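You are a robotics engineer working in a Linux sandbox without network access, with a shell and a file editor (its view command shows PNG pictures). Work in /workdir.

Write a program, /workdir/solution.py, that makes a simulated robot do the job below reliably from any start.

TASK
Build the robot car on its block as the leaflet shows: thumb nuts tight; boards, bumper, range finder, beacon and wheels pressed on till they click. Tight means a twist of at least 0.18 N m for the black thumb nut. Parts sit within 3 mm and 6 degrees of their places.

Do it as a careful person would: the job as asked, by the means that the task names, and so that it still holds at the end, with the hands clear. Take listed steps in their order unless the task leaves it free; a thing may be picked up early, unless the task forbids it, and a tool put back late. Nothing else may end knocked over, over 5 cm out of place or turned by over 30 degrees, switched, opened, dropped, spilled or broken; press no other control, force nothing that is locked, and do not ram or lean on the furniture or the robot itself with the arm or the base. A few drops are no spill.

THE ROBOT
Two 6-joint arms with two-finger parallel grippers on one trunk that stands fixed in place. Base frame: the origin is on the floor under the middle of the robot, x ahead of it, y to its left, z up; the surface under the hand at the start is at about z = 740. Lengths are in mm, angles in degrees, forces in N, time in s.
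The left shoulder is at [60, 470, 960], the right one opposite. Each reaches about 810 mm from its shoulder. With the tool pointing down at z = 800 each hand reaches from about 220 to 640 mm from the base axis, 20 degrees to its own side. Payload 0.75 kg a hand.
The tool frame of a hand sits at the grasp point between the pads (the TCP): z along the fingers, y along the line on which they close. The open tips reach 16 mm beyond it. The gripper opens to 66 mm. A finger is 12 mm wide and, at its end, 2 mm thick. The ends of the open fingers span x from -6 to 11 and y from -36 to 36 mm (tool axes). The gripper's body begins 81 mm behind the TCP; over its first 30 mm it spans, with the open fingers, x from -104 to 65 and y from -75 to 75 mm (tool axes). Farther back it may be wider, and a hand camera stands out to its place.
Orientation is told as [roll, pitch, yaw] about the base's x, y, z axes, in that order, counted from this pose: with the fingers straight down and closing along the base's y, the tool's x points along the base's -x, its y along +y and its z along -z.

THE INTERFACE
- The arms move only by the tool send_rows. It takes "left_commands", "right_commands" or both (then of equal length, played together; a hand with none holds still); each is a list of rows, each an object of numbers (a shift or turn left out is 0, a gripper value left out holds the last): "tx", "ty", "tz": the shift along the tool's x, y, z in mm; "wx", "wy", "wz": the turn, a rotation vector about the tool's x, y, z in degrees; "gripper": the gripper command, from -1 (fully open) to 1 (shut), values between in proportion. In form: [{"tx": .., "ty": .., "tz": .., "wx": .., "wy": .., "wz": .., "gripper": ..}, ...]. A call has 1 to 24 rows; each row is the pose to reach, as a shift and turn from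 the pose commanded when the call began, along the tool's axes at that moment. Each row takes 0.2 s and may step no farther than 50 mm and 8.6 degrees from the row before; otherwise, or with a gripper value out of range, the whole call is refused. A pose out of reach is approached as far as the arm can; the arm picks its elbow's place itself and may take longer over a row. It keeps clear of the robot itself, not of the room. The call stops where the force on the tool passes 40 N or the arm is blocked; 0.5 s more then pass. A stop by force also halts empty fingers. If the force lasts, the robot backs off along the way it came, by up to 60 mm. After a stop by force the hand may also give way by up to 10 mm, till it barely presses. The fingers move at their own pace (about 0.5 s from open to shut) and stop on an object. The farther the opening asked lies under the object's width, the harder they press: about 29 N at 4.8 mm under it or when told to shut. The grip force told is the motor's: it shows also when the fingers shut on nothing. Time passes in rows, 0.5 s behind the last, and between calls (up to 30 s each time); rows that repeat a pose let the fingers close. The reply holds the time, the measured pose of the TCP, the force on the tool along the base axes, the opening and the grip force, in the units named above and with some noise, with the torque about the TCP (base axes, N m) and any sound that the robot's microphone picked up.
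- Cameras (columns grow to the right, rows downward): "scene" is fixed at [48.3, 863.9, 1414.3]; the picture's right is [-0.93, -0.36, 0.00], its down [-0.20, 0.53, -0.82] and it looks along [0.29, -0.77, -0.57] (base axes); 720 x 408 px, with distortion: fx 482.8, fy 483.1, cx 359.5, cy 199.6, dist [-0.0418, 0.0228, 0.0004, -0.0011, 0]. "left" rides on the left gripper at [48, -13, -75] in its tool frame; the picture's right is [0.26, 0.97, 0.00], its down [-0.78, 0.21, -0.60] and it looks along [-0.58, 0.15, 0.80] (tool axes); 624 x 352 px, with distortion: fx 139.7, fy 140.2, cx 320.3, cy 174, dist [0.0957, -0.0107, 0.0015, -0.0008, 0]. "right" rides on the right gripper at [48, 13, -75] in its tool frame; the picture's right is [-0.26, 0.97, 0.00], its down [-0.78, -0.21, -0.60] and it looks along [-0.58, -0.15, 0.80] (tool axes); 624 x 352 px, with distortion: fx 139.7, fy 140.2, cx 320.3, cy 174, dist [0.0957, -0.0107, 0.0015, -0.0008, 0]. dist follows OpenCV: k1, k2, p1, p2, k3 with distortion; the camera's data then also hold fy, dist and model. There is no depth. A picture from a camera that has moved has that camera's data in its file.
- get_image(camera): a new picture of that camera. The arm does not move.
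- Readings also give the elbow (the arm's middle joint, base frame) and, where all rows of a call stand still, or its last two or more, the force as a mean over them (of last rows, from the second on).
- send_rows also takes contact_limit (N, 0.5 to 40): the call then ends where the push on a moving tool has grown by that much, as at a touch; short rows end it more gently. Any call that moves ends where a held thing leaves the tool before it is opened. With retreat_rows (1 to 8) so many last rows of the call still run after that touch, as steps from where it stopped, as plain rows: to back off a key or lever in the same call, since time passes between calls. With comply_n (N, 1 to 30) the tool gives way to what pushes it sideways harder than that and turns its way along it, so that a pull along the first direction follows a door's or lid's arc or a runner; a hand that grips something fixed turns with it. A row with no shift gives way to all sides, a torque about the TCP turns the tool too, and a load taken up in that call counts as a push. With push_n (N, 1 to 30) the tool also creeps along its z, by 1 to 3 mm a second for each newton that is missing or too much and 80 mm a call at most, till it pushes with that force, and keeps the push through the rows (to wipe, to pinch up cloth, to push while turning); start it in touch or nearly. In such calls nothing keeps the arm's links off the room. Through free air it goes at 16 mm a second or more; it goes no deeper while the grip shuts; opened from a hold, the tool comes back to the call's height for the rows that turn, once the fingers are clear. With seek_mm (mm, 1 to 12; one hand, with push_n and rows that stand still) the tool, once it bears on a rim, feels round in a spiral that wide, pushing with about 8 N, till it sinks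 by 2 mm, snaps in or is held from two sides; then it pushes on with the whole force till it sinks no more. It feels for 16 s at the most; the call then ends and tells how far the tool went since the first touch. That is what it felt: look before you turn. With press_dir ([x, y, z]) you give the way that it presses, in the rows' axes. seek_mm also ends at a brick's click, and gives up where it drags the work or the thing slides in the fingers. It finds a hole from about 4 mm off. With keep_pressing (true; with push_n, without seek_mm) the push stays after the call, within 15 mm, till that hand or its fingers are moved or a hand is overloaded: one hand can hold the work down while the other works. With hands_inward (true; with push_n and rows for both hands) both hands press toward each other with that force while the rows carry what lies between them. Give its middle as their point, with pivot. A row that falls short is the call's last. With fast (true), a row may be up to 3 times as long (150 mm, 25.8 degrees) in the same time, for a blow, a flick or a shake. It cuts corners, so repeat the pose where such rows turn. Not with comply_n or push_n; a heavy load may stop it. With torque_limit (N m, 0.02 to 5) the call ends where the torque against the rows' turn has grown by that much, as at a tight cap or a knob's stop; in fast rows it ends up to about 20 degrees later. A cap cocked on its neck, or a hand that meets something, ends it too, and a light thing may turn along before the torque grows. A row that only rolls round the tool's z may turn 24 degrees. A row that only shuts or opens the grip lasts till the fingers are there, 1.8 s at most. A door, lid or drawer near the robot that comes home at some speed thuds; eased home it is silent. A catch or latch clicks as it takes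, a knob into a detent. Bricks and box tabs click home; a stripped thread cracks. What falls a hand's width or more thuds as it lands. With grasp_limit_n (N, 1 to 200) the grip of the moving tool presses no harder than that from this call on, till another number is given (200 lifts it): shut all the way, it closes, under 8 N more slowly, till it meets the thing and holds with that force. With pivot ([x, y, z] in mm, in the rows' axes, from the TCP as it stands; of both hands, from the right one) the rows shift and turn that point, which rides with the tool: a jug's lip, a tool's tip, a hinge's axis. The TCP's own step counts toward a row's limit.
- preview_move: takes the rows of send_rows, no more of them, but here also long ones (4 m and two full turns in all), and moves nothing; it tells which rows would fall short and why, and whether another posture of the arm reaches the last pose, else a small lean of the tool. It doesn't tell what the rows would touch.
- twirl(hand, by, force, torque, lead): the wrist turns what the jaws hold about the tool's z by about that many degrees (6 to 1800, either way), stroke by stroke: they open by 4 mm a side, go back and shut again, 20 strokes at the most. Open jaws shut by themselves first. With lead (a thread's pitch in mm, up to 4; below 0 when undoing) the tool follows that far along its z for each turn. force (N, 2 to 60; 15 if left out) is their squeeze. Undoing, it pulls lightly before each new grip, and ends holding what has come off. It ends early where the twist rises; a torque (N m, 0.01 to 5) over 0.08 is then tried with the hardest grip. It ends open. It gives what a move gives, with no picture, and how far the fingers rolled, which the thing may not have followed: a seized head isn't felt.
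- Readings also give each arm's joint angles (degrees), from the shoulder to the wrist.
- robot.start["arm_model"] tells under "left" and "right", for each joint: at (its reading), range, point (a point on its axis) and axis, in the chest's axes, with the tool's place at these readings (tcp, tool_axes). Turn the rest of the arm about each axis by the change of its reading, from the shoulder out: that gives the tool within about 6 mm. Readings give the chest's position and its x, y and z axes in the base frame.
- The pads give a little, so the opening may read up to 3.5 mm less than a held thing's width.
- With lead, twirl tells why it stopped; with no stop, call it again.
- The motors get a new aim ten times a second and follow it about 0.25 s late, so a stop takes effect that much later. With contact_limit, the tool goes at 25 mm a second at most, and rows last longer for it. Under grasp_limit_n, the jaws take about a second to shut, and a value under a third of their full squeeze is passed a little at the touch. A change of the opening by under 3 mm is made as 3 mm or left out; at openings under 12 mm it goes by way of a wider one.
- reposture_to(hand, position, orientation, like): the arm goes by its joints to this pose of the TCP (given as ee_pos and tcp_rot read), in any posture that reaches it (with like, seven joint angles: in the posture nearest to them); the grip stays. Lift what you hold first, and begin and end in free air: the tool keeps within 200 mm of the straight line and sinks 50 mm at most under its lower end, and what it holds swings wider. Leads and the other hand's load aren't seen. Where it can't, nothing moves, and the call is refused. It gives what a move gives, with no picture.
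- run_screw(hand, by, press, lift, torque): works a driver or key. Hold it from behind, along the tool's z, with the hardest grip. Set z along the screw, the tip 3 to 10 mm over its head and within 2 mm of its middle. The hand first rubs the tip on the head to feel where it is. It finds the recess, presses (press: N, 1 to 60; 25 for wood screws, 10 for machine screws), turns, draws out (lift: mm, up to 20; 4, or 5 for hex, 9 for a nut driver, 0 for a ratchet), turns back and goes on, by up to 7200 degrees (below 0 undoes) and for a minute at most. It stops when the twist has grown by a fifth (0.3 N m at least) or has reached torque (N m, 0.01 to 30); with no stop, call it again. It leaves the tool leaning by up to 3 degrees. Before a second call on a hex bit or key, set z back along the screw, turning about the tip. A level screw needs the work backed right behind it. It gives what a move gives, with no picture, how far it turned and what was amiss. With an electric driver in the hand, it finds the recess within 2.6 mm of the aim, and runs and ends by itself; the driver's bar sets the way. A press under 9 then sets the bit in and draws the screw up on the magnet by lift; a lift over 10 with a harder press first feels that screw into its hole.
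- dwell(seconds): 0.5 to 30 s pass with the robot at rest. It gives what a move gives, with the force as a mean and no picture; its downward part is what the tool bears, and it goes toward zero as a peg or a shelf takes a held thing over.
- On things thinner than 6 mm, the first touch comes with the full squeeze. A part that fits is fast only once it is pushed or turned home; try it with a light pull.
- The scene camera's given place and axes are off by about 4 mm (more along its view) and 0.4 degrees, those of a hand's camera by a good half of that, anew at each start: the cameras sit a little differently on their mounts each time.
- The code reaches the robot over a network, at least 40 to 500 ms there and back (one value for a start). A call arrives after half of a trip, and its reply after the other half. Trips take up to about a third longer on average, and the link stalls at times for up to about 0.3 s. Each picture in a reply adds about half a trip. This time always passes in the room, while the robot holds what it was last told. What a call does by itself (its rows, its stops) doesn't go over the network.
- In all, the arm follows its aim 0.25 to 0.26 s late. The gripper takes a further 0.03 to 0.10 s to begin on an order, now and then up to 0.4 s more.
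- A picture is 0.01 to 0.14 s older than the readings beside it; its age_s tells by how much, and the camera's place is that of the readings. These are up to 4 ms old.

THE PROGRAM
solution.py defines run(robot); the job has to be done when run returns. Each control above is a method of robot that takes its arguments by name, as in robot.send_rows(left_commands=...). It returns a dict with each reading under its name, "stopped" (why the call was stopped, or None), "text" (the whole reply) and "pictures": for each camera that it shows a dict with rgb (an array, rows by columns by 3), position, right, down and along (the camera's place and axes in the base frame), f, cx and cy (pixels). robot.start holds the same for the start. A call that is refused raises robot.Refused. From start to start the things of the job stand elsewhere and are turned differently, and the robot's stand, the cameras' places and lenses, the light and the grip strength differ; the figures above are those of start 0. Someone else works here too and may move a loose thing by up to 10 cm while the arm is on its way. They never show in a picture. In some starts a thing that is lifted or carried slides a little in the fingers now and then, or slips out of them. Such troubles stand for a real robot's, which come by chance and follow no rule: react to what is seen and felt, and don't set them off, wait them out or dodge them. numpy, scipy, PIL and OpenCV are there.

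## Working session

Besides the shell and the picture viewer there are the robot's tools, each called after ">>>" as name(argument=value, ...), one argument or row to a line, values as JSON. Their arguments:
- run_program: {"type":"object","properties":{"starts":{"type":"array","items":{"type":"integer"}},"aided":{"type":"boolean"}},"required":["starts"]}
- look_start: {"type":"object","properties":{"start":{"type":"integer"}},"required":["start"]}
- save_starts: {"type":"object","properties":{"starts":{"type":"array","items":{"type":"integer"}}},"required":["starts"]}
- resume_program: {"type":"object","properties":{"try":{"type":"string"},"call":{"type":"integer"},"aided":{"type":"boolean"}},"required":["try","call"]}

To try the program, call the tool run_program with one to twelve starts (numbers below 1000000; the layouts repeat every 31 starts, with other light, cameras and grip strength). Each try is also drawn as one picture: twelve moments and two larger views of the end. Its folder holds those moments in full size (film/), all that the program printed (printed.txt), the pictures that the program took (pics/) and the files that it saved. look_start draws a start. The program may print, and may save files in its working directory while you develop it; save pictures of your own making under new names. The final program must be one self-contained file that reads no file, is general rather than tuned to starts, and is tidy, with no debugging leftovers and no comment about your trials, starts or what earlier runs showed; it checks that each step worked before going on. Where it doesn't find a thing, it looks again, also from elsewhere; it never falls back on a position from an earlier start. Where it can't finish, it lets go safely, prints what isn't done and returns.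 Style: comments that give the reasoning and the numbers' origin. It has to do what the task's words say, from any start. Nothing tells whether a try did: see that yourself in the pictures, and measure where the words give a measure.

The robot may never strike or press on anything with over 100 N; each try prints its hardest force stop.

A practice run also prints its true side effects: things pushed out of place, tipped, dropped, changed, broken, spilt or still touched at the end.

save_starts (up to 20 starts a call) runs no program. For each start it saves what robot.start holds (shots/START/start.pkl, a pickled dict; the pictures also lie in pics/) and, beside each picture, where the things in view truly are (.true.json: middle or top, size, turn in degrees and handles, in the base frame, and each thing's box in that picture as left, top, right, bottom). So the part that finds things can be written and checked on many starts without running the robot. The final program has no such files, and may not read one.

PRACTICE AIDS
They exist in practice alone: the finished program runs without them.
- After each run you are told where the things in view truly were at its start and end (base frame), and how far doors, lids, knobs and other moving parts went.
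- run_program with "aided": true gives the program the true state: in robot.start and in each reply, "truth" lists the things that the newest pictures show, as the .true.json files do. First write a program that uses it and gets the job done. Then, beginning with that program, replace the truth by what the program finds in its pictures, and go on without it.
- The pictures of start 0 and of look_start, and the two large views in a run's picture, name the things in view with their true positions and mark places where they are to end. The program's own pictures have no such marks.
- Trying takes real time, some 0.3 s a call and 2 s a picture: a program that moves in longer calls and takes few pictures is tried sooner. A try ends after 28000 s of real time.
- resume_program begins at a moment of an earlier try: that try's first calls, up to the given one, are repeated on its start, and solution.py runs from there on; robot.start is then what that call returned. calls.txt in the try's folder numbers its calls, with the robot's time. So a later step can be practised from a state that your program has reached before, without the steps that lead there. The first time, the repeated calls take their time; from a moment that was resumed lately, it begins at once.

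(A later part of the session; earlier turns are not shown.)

```bash
cd /workdir && cat src/a_geometry.py src/b_models.py
```

```text
import copy
import itertools

import cv2
import numpy as np
from scipy.linalg import block_diag
from scipy.spatial import ConvexHull
from scipy.spatial.transform import Rotation

# ----------------------------------------------------------------------------------------------
# Poses: 4 x 4 matrices, mm and degrees.
# ----------------------------------------------------------------------------------------------

X, Y, Z = np.eye(3)


def turn(vector):
    """The rotation matrix of a rotation vector in degrees."""
    return cv2.Rodrigues(np.radians(np.array(vector, float)))[0]


def turn_of(R):
    """The rotation vector of a rotation matrix, in degrees."""
    return Rotation.from_matrix(R[:3, :3]).as_rotvec(degrees=True)


def pose(position=(0, 0, 0), R=np.eye(3)):
    T = np.eye(4)
    T[:3, :3], T[:3, 3] = R, position
    return T


def flat(x, y, z, yaw=0.0):
    """A level pose."""
    return pose((x, y, z), turn(Z * yaw))


def inverse(T):
    return pose(-T[:3, :3].T @ T[:3, 3], T[:3, :3].T)


def apply(T, points):
    return np.asarray(points, float) @ T[:3, :3].T + T[:3, 3]


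def step(six):
    """The pose of a shift and a rotation vector."""
    return pose(six[:3], turn(six[3:]))


def step_of(T):
    return np.r_[T[:3, 3], turn_of(T)]


def adjoint(T):
    """Turns a small six-step in the frame T into the same motion in the frame that T is given in."""
    R = T[:3, :3]
    return np.block([[R, np.radians(np.cross(T[:3, 3], R.T).T)], [np.zeros((3, 3)), R]])


def shifted(T, shift):
    """T, moved along the axes of the frame that it is given in."""
    return pose(T[:3, 3] + shift, T[:3, :3])


def heading(vector):
    return np.degrees(np.arctan2(vector[1], vector[0]))


def wrap(angle, period=360.0):
    return (angle + period / 2) % period - period / 2


def norm(vector):
    return float(np.linalg.norm(vector))


class Solid:
    """A convex solid of one colour: its corners, and its faces as normal . x <= offset."""

    def __init__(self, corners, colour):
        self.corners = np.array(corners, float)
        planes = np.unique(ConvexHull(self.corners).equations.round(5), axis=0)
        self.normals, self.offsets = planes[:, :3], -planes[:, 3]
        self.colour = np.array(colour, np.float32)


def box(xs, ys, zs, colour):
    return Solid(list(itertools.product(xs, ys, zs)), colour)


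def prism(outline, ends, colour, axis=2):
    """An outline (in the two other coordinates) drawn out along an axis."""
    return Solid([np.insert(np.array(p, float), axis, e) for e in ends for p in outline], colour)


def circle(centre, radius, sides=16):
    a = (np.arange(sides) + 0.5) * 2 * np.pi / sides
    return np.array(centre) + np.c_[np.cos(a), np.sin(a)] * radius * 2 / (1 + np.cos(np.pi / sides))


def rod(centre, radius, ends, colour, axis=2, sides=16):
    return prism(circle(centre, radius, sides), ends, colour, axis)


def turned(profile, colour, axis=2, sides=16):
    """A body of revolution from (radius, height) pairs."""
    return Solid([np.insert(p, axis, h) for r, h in profile for p in circle((0, 0), r, sides)], colour)


def rounded(xs, ys, radius):
    """The outline of a rectangle with round corners."""
    return [(x - sx * radius * (1 - np.cos(a)), y - sy * radius * (1 - np.sin(a)))
            for x, sx in zip(xs, (-1, 1)) for y, sy in zip(ys, (-1, 1))
            for a in np.linspace(0, np.pi / 2, 4)]


class Node:
    """Something with a pose T in its parent's frame, and solids if it can be seen.

    expected and covariance (of a six-step along its own axes) are what is known of T before a
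    picture is fitted.
    """

    def __init__(self, name, T, solids=(), parent=None):
        self.name, self.T, self.solids, self.parent = name, T.copy(), list(solids), parent
        self.expected, self.covariance = T.copy(), np.eye(6)
        self.corners = np.vstack([s.corners for s in self.solids] or [np.zeros(3)])
        self.low, self.high = self.corners.min(0), self.corners.max(0)
        self.middle = (self.low + self.high) / 2

    def world(self):
        return self.T if self.parent is None else self.parent.world() @ self.T

    def centre(self):
        return apply(self.world(), self.middle)

    def chain(self):
        return [self] + ([] if self.parent is None else self.parent.chain())

    def expect(self, spread, frame=None):
        """Take it to be where it is, give or take a spread along and about the axes of a frame."""
        A = np.eye(6) if frame is None else adjoint(inverse(self.world()) @ frame)
        self.expected, self.covariance = self.T.copy(), A @ np.diag(np.square(spread)) @ A.T
        return self

    def attach(self, parent):
        """Hang this on another parent (None: the room) without moving it."""
        T = self.world()
        self.T, self.parent = (T if parent is None else inverse(parent.world()) @ T), parent


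# ----------------------------------------------------------------------------------------------
# The kit. Sizes are measured from close pictures of the parts; colours are as they appear beside
# the table's top when that is balanced to TABLE. Each part is drawn as it sits in the car, whose
# frame has x toward the rear, y across and z up from the chassis; the origin is under its middle.
# ----------------------------------------------------------------------------------------------

TABLE, WALL, PAPER, WOOD = (150, 168, 176), (185, 183, 175), (235, 233, 222), (195, 160, 110)
BLUE, BLACK, DARK = (62, 118, 195), (52, 52, 52), (42, 42, 42)
YELLOW, RIM, BRASS, ORANGE, AMBER = (222, 190, 28), (135, 110, 18), (147, 127, 68), (226, 112, 48), (215, 138, 45)
WHITE, LIGHT, GREY, STEEL = (225, 225, 220), (195, 195, 193), (146, 146, 148), (155, 150, 140)
RED, GREEN, PURPLE, CREAM = (165, 48, 48), (52, 76, 62), (88, 72, 100), (195, 186, 155)
SIDES = (-1, 1)


def mirrored(half):
    return half + [(x, -y) for x, y in half]


def bay(front, rear, side, leg, heights):
    """Four corner guides, 2 mm thick, round the space front..rear by -side..side."""
    return [wall for x, out in ((front, -1), (rear, 1)) for s in SIDES for wall in (
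        box((x, x + 2 * out), (s * (side + 2), s * (side - leg)), heights, BLACK),
        box((x + 2 * out, x - leg * out), (s * side, s * (side + 2)), heights, BLACK))]


def chassis_model():
    end, narrow, wide, under = P(113), P(40), P(54.9), (P(-2.3), 0)
    neck, hip, rump, corner = P(-45), P(92), P(104), P(5.9)
    solids = [prism(mirrored([(-end, narrow - corner), (corner - end, narrow), (end - corner, narrow),
                              (end, narrow - corner)]), under, BLUE),
              prism(mirrored([(P(-56.9), narrow), (neck, wide), (hip, wide), (rump, narrow)]), under, BLUE)]
    solids += bay(P(-110), P(-94), P(20.9), P(5.5), (0, P(5.1)))         # bumper
    solids += bay(P(-63.5), P(-18.5), P(22.4), P(7.5), (0, P(5.6)))  # driver board
    solids += bay(P(-11.6), P(21.5), P(29.9), P(8.5), (0, P(9)))       # cell pack
    nose, tail, inner, outer, high = P(24.2), P(91), P(31.9), P(51.9), (0, P(7.8))
    rails, slot, pitch, lane = ((P(44), P(51.9)), (P(71), P(89))), P(-28.5), P(20), P(45.5)
    for s in SIDES:                                                  # motor bays and slots
        solids += [box(xs, (s * inner, s * outer), high, BLACK) for xs in ((nose - 2, nose), (tail, tail + 2))]
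        solids += [box(xs, (s * a, s * b), high, BLACK) for xs in rails
                   for a, b in ((inner - 2, inner), (outer, outer + 2))]
        solids += [box((slot + k * pitch - 5.5, slot + k * pitch + 5.5), (s * (lane - 1.5), s * (lane + 1.5)),
                       (0, 0.05), (120, 135, 145)) for k in range(3)]
    return solids


def stud_model():
    """Only the threaded ends can be seen well: the polished shanks mirror the chassis."""
    radius, ends = P(3.1), (P(44), P(57))
    return [rod((s * 75, 0), radius, ends, LIGHT) for s in SIDES]


def block_model():
    floor, top, half, side, end, inner, outer = P(-43.7), P(-36.6), P(51.8), P(44.6), P(127.3), P(87), P(116.6)
    return [box((-end, end), (-half, half), (floor, top), WOOD)] + [
        box((s * inner, s * outer), (-side, side), (top, -3), WOOD) for s in SIDES]


def deck_model():
    top = P(4.6)
    solids = [prism(rounded((-114.5, 114.5), (-43, 43), P(6.1)), (0, top), LIGHT)]
    high = (top, P(9.7))
    solids += bay(P(-111.6), P(-93.5), P(15), P(5.5), high)          # range finder
    solids += bay(P(-58.6), P(-12.8), P(38.9), P(8.5), high)           # breadboard
    solids += bay(P(-3.9), P(58.6), P(39.8), P(8.6), high)               # controller board
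    front, rear, side, tall = P(91.8), P(111), P(14.1), (top, P(22.7))   # battery pocket
    solids += [box(xs, (-side - 2, side + 2), tall, BLACK) for xs in ((front - 2, front), (rear, rear + 2))]
    solids += [box((front, rear), (s * side, s * (side + 2)), tall, BLACK) for s in SIDES]
    centre = (P(-74.6), P(-30))                                      # beacon ring
    inner, outer = circle(centre, P(6.6), 10), circle(centre, P(8.9), 10)
    solids += [prism([inner[k - 1], inner[k], outer[k - 1], outer[k]], high, BLACK) for k in range(10)]
    paint, y, barb, head, shaft = (top, top + 0.05), P(28.4), P(-74.1), P(9), P(3.1)
    solids += [prism([(P(-82.9), y), (barb, y - head), (barb, y + head)], paint, (215, 45, 40)),
               box((barb, P(-67.1)), (y - shaft, y + shaft), paint, (215, 45, 40))]
    return solids + [rod((s * 75, 0), 3.5, paint, (95, 90, 85)) for s in SIDES]


def motor_model(s):
    """s is the side of the car that it goes on; the long end of its shaft points there."""
    half, neck, can, cap, flats, strap = P(9.1), P(-4.6), P(-15.4), P(-25.6), P(8.5), P(9.2)

    def barrel(xs, radius, colour):
        return prism(np.clip(circle((0, 11), radius), (-flats, 0), (flats, 23)), xs, colour, 0)

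    low, high, r = P(7.8), P(14.1), P(9.5)
    return [prism(rounded((neck, P(32.3)), (0, P(21.6)), 2.5), (-half, half), YELLOW, 1),
            barrel((can, neck), P(10.3), YELLOW), barrel((cap, can), r, STEEL), barrel((P(-30.6), cap), r, DARK),
            box((P(-32.2), can), (-strap, strap), (low, high), (165, 165, 160)),
            rod((P(20.9), 11), 2.7, (s * P(-14), s * P(21.6)), WHITE, 1, 10)]


def clamp_model():
    half, under, top, block_end = P(11.2), 5, P(10), P(31)
    tab, inner, outer = P(5.9), P(16.1), P(39.9)
    return [prism(rounded((-half, half), (-51, 51), P(6.2)), (under, top), GREY),
            box((-half, half), (-block_end, block_end), (0, under), GREY),
            rod((0, 0), P(3.5), (top, top + 0.05), DARK)] + [
        box((-tab, tab), (s * inner, s * outer), (top, 18), (162, 162, 164)) for s in SIDES]


def cells_model():
    half, end, inside, apart, radius, top = P(14.8), P(28.9), P(24.5), P(8), P(7.3), P(29.6)
    return ([box((-half, half), (s * inside, s * end), (0, top), DARK) for s in SIDES]
            + [rod((s * apart, z), radius, (-inside, inside), CREAM, 1, 12) for z in (7.5, 22.4) for s in SIDES]
            + [box((-1.5, 1.5), (-inside, inside), (0, P(27.6)), DARK),
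               box((-half, half), (-inside, inside), (P(12.1), P(19)), DARK)])


def driver_model():
    top, high, blue, sink, caps = P(5.7), P(15.8), (70, 95, 150), P(11.4), P(16.1)
    sides, inner, outer = (P(2), P(12.2)), P(13), P(20)
    return [box((-21.5, 21.5), (-21.5, 21.5), (0, 4), (150, 145, 135)),
            box((-21.5, 21.5), (-21.5, 21.5), (4, top), (115, 48, 48)),
            box((P(-20.8), P(-5.1)), (-sink, sink), (top, P(29.3)), DARK),
            box((P(14), P(21)), (P(-14.3), P(1.1)), (top, high), blue),
            rod((P(3.3), P(-5.9)), 3.3, (caps - 1, caps), WHITE, sides=10),
            rod((P(8.8), P(6.5)), 3.3, (caps - 1, caps), WHITE, sides=10)] + [
        box(sides, (s * inner, s * outer), (top, high), blue) for s in SIDES]


def bumper_model():
    half, under, end, strip = P(6.7), P(6.6), P(49.9), P(48.5)
    return [prism(rounded((-half, half), (-end, end), 2), (under, P(19.8)), ORANGE),
            box((P(-10.8), -half), (-strip, strip), (P(7.6), P(18.7)), BLACK),
            box((-7, 7), (-20, 20), (0, under), ORANGE)]


def spacer_model(length):
    return [rod((0, 0), P(7.8), (0, length), BRASS), rod((0, 0), P(3.4), (length, length + 0.05), (70, 55, 25))]


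def nut_model():
    under, top = P(5.2), P(14.9)
    return [rod((0, 0), P(12.7), (under, top), BLACK, sides=20), rod((0, 0), 7, (0, under), BLACK),
            rod((0, 0), 3, (top, top + 0.05), (15, 15, 15))]


def controller_model():
    half, end, tray, top, header = P(30.3), P(38.9), 8, 9.6, P(17.7)
    x, y, r = P(11.4), P(7.6), P(7)
    return [box((-half, half), (-end, end), (0, tray), WHITE),
            box((P(-27), P(27.1)), (P(-35.9), P(36)), (tray, top), GREEN),
            box((P(-25.7), P(-23)), (P(-15.7), P(32.2)), (top, header), DARK),
            box((P(23.4), P(26)), (P(-6), P(32)), (top, header), DARK),
            box((P(-18.9), P(-7)), (P(-40), P(-23.9)), (top, P(20.4)), LIGHT),
            box((P(10.2), P(20.7)), (P(-36), P(-27.1)), (top, P(19.2)), DARK),
            box((P(0.2), P(9.8)), (P(23.6), P(34)), (top, 12), STEEL),
            rod((P(14.3), P(-11)), 3.2, (top, 15), WHITE, sides=10),
            rod((P(13.1), P(-18.4)), 3.2, (top, 15), WHITE, sides=10),
            box((P(-3.7), P(0)), (P(-25), P(-14.1)), (top, 13), STEEL),
            prism([(x - r, y), (x + r, y), (x, y - r), (x, y + r)], (top, top + 1.5), (70, 70, 72))]


def breadboard_model():
    half, end, top, field, outer, hole_x, hole_y = P(22), P(38), P(9.9), P(29.1), P(19.3), P(16), P(33.3)
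    paint, nub, nubs = (top, top + 0.05), P(20.3), (0, P(7))
    return ([box((-half, half), (-end, end), (0, top), WHITE),
             box((-2, 2), (-end - 1.5, -end), nubs, WHITE),
             box((-outer, outer), (-field, field), paint, (200, 200, 195)),
             box((-1.2, 1.2), (-field, field), (top, top + 0.1), (120, 120, 116))]
            + [box((-half - 1.5, -half), (s * nub - 2, s * nub + 2), nubs, WHITE) for s in SIDES]
            + [rod((a * hole_x, b * hole_y), 2.3, paint, (110, 108, 102), sides=8) for a in SIDES for b in SIDES])


def battery_model():
    half, end, top = P(8.5), P(13), P(46.1)
    return [prism(rounded((-half, half), (-end, end), 2), (0, top), PURPLE),
            box((1.2 - half, half - 1.2), (1.2 - end, end - 1.2), (top, top + 0.05), BLACK)] + [
        rod((0, s * 6.4), 3.3, (top, top + 2), STEEL, sides=8) for s in SIDES]


def finder_model():
    foot, sole, back, board, half, plate = P(13.9), P(6.9), P(9.1), P(3), P(22.4), P(11.9)
    return [box((P(-8), back), (-foot, foot), (0, sole), WHITE),
            box((board + 1.6, back), (-plate, plate), (sole, P(24.1)), WHITE),
            box((board, board + 1.6), (-half, half), (P(8.7), P(27.7)), RED)] + [
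        rod((s * 13, 18.2), 8, (-9.5, board), (125, 128, 128), 0, 12) for s in SIDES]


def beacon_model():
    plug, base, radius, top = P(4.8), P(13.4), P(8.1), P(31.6)
    return [rod((0, 0), P(5.9), (0, plug), BLACK), rod((0, 0), P(8.9), (plug, base), BLACK),
            turned([(radius, base), (radius, top - 7), (0.85 * radius, top - 3.3), (0.5 * radius, top - 0.8),
                    (0.1, top)], AMBER)]


def wheel_model(s):
    """About its axle; the spokes face side s of the car."""
    half, shoulder, tread, wall, rim = P(12.7), P(10), P(32.5), P(29.7), P(25.7)
    return [turned([(wall, -half), (tread, -shoulder), (tread, shoulder), (wall, half)], (50, 49, 49), 1, 24),
            rod((0, 0), rim, (-half - 0.05, half + 0.05), RIM, 1, 24)]


def leaflet_model():
    """An A3 card, from the middle of its lower edge; it leans back by 30 degrees."""
    return [prism([(0, 0), (2, 0), (150.5, 257), (148.5, 257)], (-210, 210), PAPER, 1)]


def finger_model(s):
    """In the tool's axes, from the inner face of its tip; s is its side. The wedge comes first."""
    tip, waist, root, grey = 16, P(-32.4), P(-55.2), (62, 62, 62)
    back, front, thick = P(-2.5), P(7.8), P(0.6)
    back_waist, front_waist, inner_waist, outer_waist = P(-20), P(17.1), P(4.9), P(23.5)
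    back_root, inner_root, outer_root = P(-28), P(7.2), P(26.9)
    at_waist = [(x, s * y, waist) for x in (back_waist, front_waist) for y in (inner_waist, outer_waist)]
    knuckle = circle((P(16.7), P(-49.4)), P(9.6), 12)
    return [Solid([(x, s * y, tip) for x in (back, front) for y in (0, thick)] + at_waist, grey),
            Solid(at_waist + [(x, s * y, root) for x in (back_root, 15) for y in (inner_root, outer_root)], grey),
            prism(knuckle, (s * inner_root, s * outer_root), grey, 1),
            box((P(-19.5), P(18)), (s * P(7.7), s * P(27.2)), (-82, root), grey)]
```

```bash
cd /workdir && cat src/c_vision.py src/d_search.py
```

```text
# ----------------------------------------------------------------------------------------------
# Seeing: draw the models as the camera should see them, and move them till the edges agree.
# ----------------------------------------------------------------------------------------------

FOCAL, WIDTH, HEIGHT = 160.0, 640, 368      # the undistorted picture; it covers the whole lens
CENTRE = np.array([WIDTH - 1, HEIGHT - 1]) / 2
HALF_PROFILE = 3.0                          # px to each side of an edge: twice the worst blur
PROFILE_STEP = 0.5
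EDGE_NOISE = 1.0                            # px; generous, as neighbouring points err together


class View:
    """One picture of a hand camera, undistorted and balanced, with the node of its camera."""

    def __init__(self, picture, camera, balance=(1, 1, 1), blur=1.1):
        lens = np.array([[picture["f"], 0, picture["cx"] - 0.3], [0, picture["fy"], picture["cy"] - 0.3], [0, 0, 1]])
        ideal = np.array([[FOCAL, 0, CENTRE[0]], [0, FOCAL, CENTRE[1]], [0, 0, 1]])
        u, v = cv2.initUndistortRectifyMap(lens, np.array(picture["dist"], float), None, ideal,
                                           (WIDTH, HEIGHT), cv2.CV_32FC1)
        rgb = np.asarray(picture["rgb"], np.float32)
        self.image = cv2.remap(rgb, u, v, cv2.INTER_CUBIC, borderMode=cv2.BORDER_REPLICATE)
        self.image *= np.float32(balance)
        self.usable = (u > 1) & (v > 1) & (u < rgb.shape[1] - 2) & (v < rgb.shape[0] - 2)
        self.camera, self.blur = camera, blur

    def pixels(self, points):
        p = apply(inverse(self.camera.world()), points)
        return CENTRE + FOCAL * p[..., :2] / np.maximum(p[..., 2:], 1e-3)

    def on_level(self, pixels, z):
        """Where the rays through these pixels meet the level z."""
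        T, n = self.camera.world(), (np.asarray(pixels, float) - CENTRE) / FOCAL
        rays = n @ T[:3, :2].T + T[:3, 2]
        return T[:3, 3] + rays * (z - T[2, 3]) / np.minimum(rays[..., 2:], -1e-3)

    def window(self, nodes, margin):
        """The part of the picture (left, top, right, bottom) that these nodes cover."""
        eye = inverse(self.camera.world())
        spans = [extent(apply(eye @ n.world(), n.corners)) for n in nodes]
        spans = np.array([s for s in spans if s is not None]).reshape(-1, 4)
        if not len(spans):
            return 0, 0, 0, 0
        low = np.clip(spans[:, :2].min(0) - margin, 0, (WIDTH, HEIGHT))
        high = np.clip(spans[:, 2:].max(0) + margin, 0, (WIDTH, HEIGHT))
        return (*low.astype(int), *np.ceil(high).astype(int))


def extent(corners):
    """The pixel box of a convex set of points in the camera's frame; None if it is out of view."""
    near = 3.0
    ahead = corners[:, 2] > near
    if not ahead.any():
        return None
    if not ahead.all():
        a, b = corners[ahead][:, None], corners[~ahead][None]
        cut = a + (b - a) * ((near - a[..., 2:]) / (b[..., 2:] - a[..., 2:]))
        corners = np.vstack([corners[ahead], cut.reshape(-1, 3)])
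    p = CENTRE + FOCAL * corners[:, :2] / corners[:, 2:]
    low, high = p.min(0), p.max(0)
    if high[0] < 0 or high[1] < 0 or low[0] > WIDTH or low[1] > HEIGHT:
        return None
    return low[0], low[1], high[0], high[1]


def draw(view, nodes, window=(0, 0, WIDTH, HEIGHT), fine=2):
    """Render nodes: colour, 1 / depth and the number of the solid, at fine x fine per pixel.

    Along a ray, 1 / depth of a plane is linear in the pixel. A convex solid is hit where the last
    face that the ray enters is nearer than the first that it leaves.
    """
    left, top, right, bottom = window
    xs = ((left - 0.5 + (np.arange((right - left) * fine) + 0.5) / fine - CENTRE[0]) / FOCAL).astype(np.float32)
    ys = ((top - 0.5 + (np.arange((bottom - top) * fine) + 0.5) / fine - CENTRE[1]) / FOCAL).astype(np.float32)
    nearness = np.zeros((len(ys), len(xs)), np.float32)
    face = np.zeros(nearness.shape, np.int32)
    colours, solid_of, owners = [np.float32([WALL])], [[-1]], []
    count, eye = 1, inverse(view.camera.world())
    for node in nodes:
        W = node.world()
        M = eye @ W
        for solid in node.solids:
            owners.append((node, solid))
            span = extent(apply(M, solid.corners))
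            if span is None:
                continue
            u0, v0, u1, v1 = (int(min(max((s - o + 0.5) * fine + pad, 0), n)) for s, o, pad, n in
                              zip(span, (left, top) * 2, (-1, -1, 2, 2), (len(xs), len(ys)) * 2))
            normals = solid.normals @ M[:3, :3].T
            offsets = solid.offsets + normals @ M[:3, 3]
            front = offsets < 0
            if u1 <= u0 or v1 <= v0 or not front.any():
                continue
            k = (normals / np.where(np.abs(offsets) < 1e-6, 1e-6, offsets)[:, None]).astype(np.float32)
            across = k[:, :1] * xs[u0:u1]
            down = k[:, 1:2] * ys[v0:v1] + k[:, 2:]
            entering = across[front][:, None, :] + down[front][:, :, None]
            enter = entering.min(0)
            leave = (across[~front][:, None, :] + down[~front][:, :, None]).max(0)
            hit = enter > np.maximum(leave, nearness[v0:v1, u0:u1], out=leave)
            shade = 0.72 + 0.28 * (solid.normals[front] @ W[2, :3])     # the light comes from above
            first = np.full(enter.shape, count, np.int32)
            for i in range(1, len(entering)):
                np.copyto(first, count + i, where=entering[i] == enter)
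            np.copyto(nearness[v0:v1, u0:u1], enter, where=hit)
            np.copyto(face[v0:v1, u0:u1], first, where=hit)
            colours.append(np.float32(shade[:, None] * solid.colour))
            solid_of.append([len(owners) - 1] * len(shade))
            count += len(shade)
    return np.vstack(colours).take(face, 0), nearness, np.concatenate(solid_of).take(face), owners


def soften(colour, fine, blur):
    small = cv2.resize(colour, None, fx=1 / fine, fy=1 / fine, interpolation=cv2.INTER_AREA)
    return cv2.GaussianBlur(small, (0, 0), blur, borderType=cv2.BORDER_REPLICATE)


def profiles(image, pixels, normals, half):
    """The colours on short lines across edges, each averaged over 2 px along its edge."""
    line = np.arange(-half, half + 0.01, PROFILE_STEP)
    at = pixels[:, None] + normals[:, None] * line[:, None]
    along = (normals[:, ::-1] * (1, -1))[:, None]
    return sum(cv2.remap(image, np.float32(at + side * along), None, cv2.INTER_LINEAR,
                         borderMode=cv2.BORDER_REPLICATE) for side in (-0.8, 0, 0.8)) / 3


class Edges:
    """Points on the drawn edges of the wanted nodes, and how well the picture matches each of
    them at every shift across the edge, up to reach pixels."""

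    def __init__(self, view, nodes, wanted, reach):
        self.view, self.count = view, 0
        left, top, right, bottom = window = view.window(wanted, HALF_PROFILE + 3)
        if right - left < 8 or bottom - top < 8:
            return
        colour, nearness, number, owners = draw(view, nodes, window)
        drawn = soften(colour, 2, view.blur)
        rank = np.array([nodes.index(n) for n, _ in owners] + [-1])
        is_wanted = np.array([n in wanted for n, _ in owners] + [False])

        # An edge belongs to the nearer solid; where two touch, to the node that is listed later.
        grey = colour @ np.float32([1.0, 1.3, 0.7])
        found = []
        for dv, du in ((0, 1), (1, 0)):
            v, u = np.nonzero(np.abs(grey[dv:, du:] - grey[:len(grey) - dv, :grey.shape[1] - du]) > 12)
            a, b = number[v, u], number[v + dv, u + du]
            second = nearness[v + dv, u + du] > nearness[v, u] * (1 + 0.02 * np.sign(rank[a] - rank[b]))
            own = np.where(second, b, a)
            near = np.where(second, nearness[v + dv, u + du], nearness[v, u])
            found.append(np.c_[(u + du / 2) / 2 - 0.25, (v + dv / 2) / 2 - 0.25, near, own][is_wanted[own]])
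        found = np.vstack(found)

        # Keep the clearest straight piece of edge in each cell of 3 px.
        gx, gy = (cv2.Sobel(drawn, cv2.CV_32F, *d, scale=1 / 8) for d in ((1, 0), (0, 1)))
        u, v = np.round(found[:, :2]).astype(int).T
        xx, xy, yy = (cv2.blur((p * q) @ np.ones(3, np.float32), (3, 3))[v, u]
                      for p, q in ((gx, gx), (gx, gy), (gy, gy)))
        clear = np.hypot(xx - yy, 2 * xy)
        usable = cv2.erode(view.usable.astype(np.uint8), np.ones((7, 7)))[v + top, u + left] > 0
        keep = np.nonzero(usable & (clear > 0.6 * (xx + yy)) & (clear > 25))[0]
        keep = keep[np.argsort(-clear[keep])]
        keep = keep[np.unique(u[keep] // 3 * 1000 + v[keep] // 3, return_index=True)[1]]
        if not len(keep):
            return
        angle = 0.5 * np.arctan2(2 * xy, xx - yy)[keep]
        self.normals, local = np.c_[np.cos(angle), np.sin(angle)], found[keep, :2]
        self.pixels, self.count = local + (left, top), len(keep)
        self.solids = [owners[int(i)][1] for i in found[keep, 3]]
        self.nodes, self.owner = nodes, rank[found[keep, 3].astype(int)]
        rays = np.c_[(self.pixels - CENTRE) / FOCAL, np.ones(len(keep))]
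        depth, T = 1 / found[keep, 2:3], view.camera.world()
        self.points = apply(T, rays * depth)
        # How many pixels a point's picture moves across its edge per mm, along the room's axes.
        self.slopes = np.c_[self.normals, -(self.normals * rays[:, :2]).sum(1)] * FOCAL / depth @ T[:3, :3].T

        # Correlation ignores light and shade; contrast and hue have to be of the right kind, too.
        model = profiles(drawn, local, self.normals, HALF_PROFILE)
        seen = profiles(view.image, self.pixels, self.normals, HALF_PROFILE + reach)
        seen = np.lib.stride_tricks.sliding_window_view(seen, model.shape[1], 1)
        model_mean, seen_mean = model.mean(1), seen.mean(3)
        model, seen = model - model_mean[:, None], seen - seen_mean[..., None]
        model_size = np.sqrt((model ** 2).sum((1, 2)))[:, None] + 1e-3
        seen_size = np.sqrt(np.einsum("nscl,nscl->ns", seen, seen)) + 1e-3
        self.correlation = np.einsum("nlc,nscl->ns", model, seen) / model_size / seen_size
        tint = np.log((seen_mean + 12).clip(1) / (model_mean[:, None] + 12))
        light = tint.mean(2)
        shade = np.clip(np.median(light), -0.7, 0.2)                  # the hand shades what is near it
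        self.score = (np.clip((self.correlation - 0.5) / 0.5, 0, 1) ** 2
                      * np.exp(-0.5 * ((np.log(seen_size / model_size) - light) / 0.9) ** 2
                               - 0.5 * ((light - shade) / 0.7) ** 2 - 0.5 * tint.var(2) / 0.2 ** 2))
        self.strength = np.minimum(model_size[:, 0] / (model_mean.mean(1) + 12), 2.0)
        self.shifts = np.arange(-reach, reach + 0.01, PROFILE_STEP)

        # The three best peaks of each point, placed between the samples by a parabola.
        before, mid, after = self.correlation[:, :-2], self.correlation[:, 1:-1], self.correlation[:, 2:]
        height = np.where((mid >= before) & (mid > after), self.score[:, 1:-1], 0)
        place = self.shifts[1:-1] + PROFILE_STEP * 0.5 * (after - before) / np.maximum(2 * mid - before - after, 1e-6)
        best = np.argsort(-height, 1)[:, :3]
        self.peak_shift = np.take_along_axis(place, best, 1).clip(-reach, reach)
        self.peak_score = np.take_along_axis(height, best, 1)

    def jacobian(self, free):
        """Pixels across each edge per mm and degree of the free nodes' own six steps."""
        J = np.zeros((self.count, 6 * len(free)))
        for i, node in enumerate(free):
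            moves = np.array([node in n.chain() for n in self.nodes], float)[self.owner]
            moves -= node in self.view.camera.chain()
            W = node.world()
            slopes, arms = self.slopes @ W[:3, :3], apply(inverse(W), self.points)
            J[:, 6 * i:6 * i + 6] = np.c_[slopes, np.cross(arms, slopes) * np.pi / 180] * moves[:, None]
        return J

    def of(self, node):
        return self.owner == self.nodes.index(node)

    def targets(self, predicted, width):
        """For each point the peak that best suits the predicted shift, and its weight."""
        weights = self.peak_score / (1 + ((self.peak_shift - predicted[:, None]) / width) ** 2) ** 2
        best = weights.argmax(1)[:, None]
        return np.take_along_axis(self.peak_shift, best, 1)[:, 0], np.take_along_axis(weights, best, 1)[:, 0]


def fit(views, nodes, free, wanted, reaches=(6, 3)):
    """Move the free nodes till the edges of the wanted ones lie on those of the pictures.

    The free nodes are left with their new covariance. Returns for each wanted node how well its
    edge points were found where they belong (0 to 1) and how many there are.
    """
    prior = np.linalg.inv(block_diag(*(node.covariance for node in free)))
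    for reach in reaches:
        sets = [e for e in (Edges(view, nodes, wanted, reach) for view in views) if e.count]
        jacobians = [e.jacobian(free) for e in sets]
        offset = np.concatenate([step_of(inverse(node.expected) @ node.T) for node in free])
        move = np.zeros(len(prior))
        for width in np.geomspace(reach * 0.7, max(reach * 0.15, 0.6), 7):
            H, g = prior.copy(), -prior @ offset
            for edges, J in zip(sets, jacobians):
                shift, weight = edges.targets(J @ move, width)
                weight = weight / EDGE_NOISE ** 2
                H += J.T @ (J * weight[:, None])
                g += J.T @ (weight * shift)
            move = np.linalg.solve(H, g)
        for i, node in enumerate(free):
            node.T = node.T @ step(move[6 * i:6 * i + 6])
    covariance = np.linalg.inv(H)
    for i, node in enumerate(free):
        node.covariance = covariance[6 * i:6 * i + 6, 6 * i:6 * i + 6]
    agreement = {}
    for node in wanted:
        found, strength = np.hstack([np.array([e.targets(J @ move, 1.5)[1], e.strength])[:, e.of(node)]
                                     for e, J in zip(sets, jacobians)] + [np.zeros((2, 0))])
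        agreement[node] = (found @ strength / (strength.sum() + 1e-9), len(found))
    return agreement


def snap(view, nodes, wanted, node, steps, reach):
    """Try the node at each of these six-steps from where it is and move it to the best one."""
    edges = Edges(view, nodes, wanted, reach)
    if not edges.count:
        return 0.0
    some = np.arange(0, edges.count, 1 + edges.count // 400)
    shifts = steps @ edges.jacobian([node])[some].T
    index = np.round((shifts + reach) / PROFILE_STEP).astype(int).clip(-1, len(edges.shifts))
    total = np.pad(edges.score, ((0, 0), (0, 1)))[some, index].mean(1)
    node.T = node.T @ step(steps[total.argmax()])
    return float(total.max())


# ----------------------------------------------------------------------------------------------
# Searching: where would a model explain colours in the pictures that nothing known explains?
# ----------------------------------------------------------------------------------------------

TABLE_TOP = 740.0
FARTHEST = 420.0        # mm from a camera; beyond it a small part covers too few pixels
ANY_COLOUR = 0.65       # the cost of a wrong colour on a part, which has print, shine and blurred detail


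def tones(colour):
    """Brightness and two hues on a log scale, so that shade changes only the first."""
    c = np.log(np.maximum(colour, 0) + np.float32(12))
    return np.stack([(c[..., 0] + c[..., 1] + c[..., 2]) / 3, c[..., 0] - c[..., 1], c[..., 2] - c[..., 1]], -1)


def unlike(seen, model):
    """From 0 for the same tone toward 1. Strong hues vary more, and dark ones are noisier."""
    hue = 0.022 + 0.25 * np.maximum(np.hypot(model[..., 1], model[..., 2]) - 0.14, 0) + 1.5 * np.exp(-model[..., 0])
    d = seen - model
    far = ((d[..., 0] / 0.25) ** 2 + (d[..., 1] ** 2 + d[..., 2] ** 2) / hue ** 2) ** 2
    return far / (far + 50)


def surface(solids, count):
    """About count points spread evenly over the outside: places, normals, colours, area of each."""
    triangles, normals, colours = [], [], []
    for solid in solids:
        hull = ConvexHull(solid.corners)
        triangles.append(solid.corners[hull.simplices])
        normals.append(hull.equations[:, :3])
        colours += [solid.colour] * len(hull.simplices)
    triangles, normals, colours = np.vstack(triangles), np.vstack(normals), np.array(colours)
    areas = np.linalg.norm(np.cross(*(triangles[:, 1:] - triangles[:, :1]).swapaxes(0, 1)), axis=1) / 2
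    n = np.arange(4 * count) + 0.5
    which = np.searchsorted(np.cumsum(areas), n / len(n) * areas.sum())
    a, b = np.sqrt(n * 0.7548777 % 1), n * 0.5698403 % 1              # a low-discrepancy sequence
    points = np.einsum("nk,nkd->nd", np.c_[1 - a, a * (1 - b), a * b], triangles[which])
    outside = np.nonzero(distance(solids, points + 0.02 * normals[which]) > 0)[0]
    keep = outside[np.linspace(0, len(outside) - 1, min(count, len(outside))).astype(int)]
    return points[keep], normals[which[keep]], colours[which[keep]], areas.sum() * len(outside) / len(n) / len(keep)


def distance(solids, points):
    """How far each point is outside the solids at least; below 0 inside."""
    beyond = np.vstack([s.normals for s in solids]) @ points.T - np.concatenate([s.offsets for s in solids])[:, None]
    return np.maximum.reduceat(beyond, np.cumsum([0] + [len(s.offsets) for s in solids[:-1]])).min(0)


class Evidence:
    """A view whose camera stays where it was, and how badly known things explain each pixel."""

    def __init__(self, view, known, hand):
        hidden = draw(view, hand, fine=1)[1] > 0
        self.view = copy.copy(view)
        self.view.camera = Node("camera", view.camera.world())
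        self.view.usable = view.usable & (cv2.dilate(hidden.astype(np.uint8), np.ones((9, 9))) == 0)
        colour, nearness = draw(self.view, known, fine=1)[:2]
        bare = self.view.usable & np.all(colour == TABLE, 2) & (nearness > 1 / 300)
        if bare.sum() > 5000:                                  # the exposure differs between pictures
            self.view.image = view.image * np.float32(TABLE / np.median(view.image[bare], 0))
        self.tones = tones(cv2.GaussianBlur(self.view.image, (0, 0), 0.7))
        self.unexplained, self.nearness = np.zeros((2, HEIGHT, WIDTH), np.float32)
        self.explain(known)

    def explain(self, known, window=(0, 0, WIDTH, HEIGHT)):
        left, top, right, bottom = window
        if right > left and bottom > top:
            colour, nearness = draw(self.view, known, window, 1)[:2]
            there = np.s_[top:bottom, left:right]
            self.unexplained[there] = unlike(self.tones[there], tones(soften(colour, 1, self.view.blur)))
            self.nearness[there] = np.where(self.view.usable[there], nearness, 1)

    def pixels(self, points):
        """For points in the camera's frame: their pixels' flat indices, and whether they show."""
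        depth = np.maximum(points[..., 2], 1)
        u = (points[..., 0] / depth * FOCAL + (CENTRE[0] + 0.5)).clip(0, WIDTH - 1).astype(np.int32)
        v = (points[..., 1] / depth * FOCAL + (CENTRE[1] + 0.5)).clip(0, HEIGHT - 1).astype(np.int32)
        index = v * WIDTH + u
        return index, (self.nearness.take(index) * (depth - 8) < 1) & (depth > 20)


def oddness(evidence, points):
    """How unexplained each point looks on the whole, over the pictures that show it."""
    total, weight = np.zeros((2, len(points)))
    for e in evidence:
        p = apply(inverse(e.view.camera.T), points)
        index, shows = e.pixels(p)
        away = np.linalg.norm(p, axis=1)
        w = shows * (away < FARTHEST) / away ** 2
        total, weight = total + w * e.unexplained.take(index), weight + w
    return total / (weight + 1e-9)


def scores(evidence, skin, poses, shifts):
    """For each pose and shift of a thing, how much better it explains its pixels (-1 to 1)."""
    points, normals, colours, area = skin
    palette, colour_of = np.unique(colours, axis=0, return_inverse=True)
    total, weight = np.zeros((2, len(poses), len(shifts)), np.float32)
    for e in evidence:
        eye = inverse(e.view.camera.T)
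        moved = np.float32(shifts @ eye[:3, :3].T)
        centres = moved + apply(eye @ poses[0], points.mean(0))
        away = np.linalg.norm(centres, axis=1)
        near = np.nonzero((away < FARTHEST) & (centres[:, 2] > 0.2 * away))[0]
        if not len(near):
            continue
        toward = np.float32(-centres[near] / away[near, None] ** 3 * area * FOCAL ** 2)
        seen, unexplained = e.tones.reshape(-1, 3), e.unexplained.ravel()
        gains = np.concatenate([unexplained - np.minimum(unlike(seen, tone), ANY_COLOUR)
                                for tone in tones(np.float32(0.88 * palette))])
        for k, T in enumerate(poses):
            up = normals @ T[2, :3] > -0.5
            M = eye @ T
            index, shows = e.pixels(moved[near, None] + np.float32(apply(M, points[up])))
            w = np.maximum(toward @ np.float32(M[:3, :3] @ normals[up].T), 0) * shows
            total[k, near] += (w * gains.take(index + colour_of.ravel()[up] * len(seen))).sum(1)
            weight[k, near] += w.sum(1)
    return total / (weight + area * len(points) * 0.03)      # a glimpse of a corner counts for little


def lattice(xs, ys, pitch):
    return np.array(list(itertools.product(np.arange(xs[0], xs[1] + 0.1, pitch),
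                                           np.arange(ys[0], ys[1] + 0.1, pitch), [0.0])))


def search(evidence, skin, rests, yaws, shifts):
    """The best of these resting poses, turns and shifts, then of finer steps round it."""
    points = apply(rests[0], skin[0])
    middle = points.mean(0)
    shifts = shifts[oddness(evidence, shifts + middle) > 0.4]
    if not len(shifts):
        return -1.0, None
    # A thing has table round it; a patch of something large and unknown has not.
    ring = np.c_[circle(middle[:2], np.linalg.norm(points - middle, axis=1).max() + 10, 12), np.full(12, TABLE_TOP)]
    crowded = oddness(evidence, (shifts[:, None] + ring).reshape(-1, 3)).reshape(-1, 12).mean(1)
    poses = [flat(0, 0, 0, yaw) @ rest for rest in rests for yaw in yaws]
    for _ in range(2):
        table = scores(evidence, skin, [shifted(T, shifts[0]) for T in poses], shifts - shifts[0]) - 0.3 * crowded
        k, n = np.unravel_index(table.argmax(), table.shape)
        best, score, crowded = shifted(poses[k], shifts[n]), float(table[k, n]), np.ravel(crowded)[n % np.size(crowded)]
        poses = [flat(0, 0, 0, yaw) @ poses[k] for yaw in ((-9, -6, -3, 0, 3, 6, 9) if len(yaws) > 1 else (0,))]
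        shifts = shifts[n] + lattice((-6, 6), (-6, 6), 1.5)
    return score, best
```

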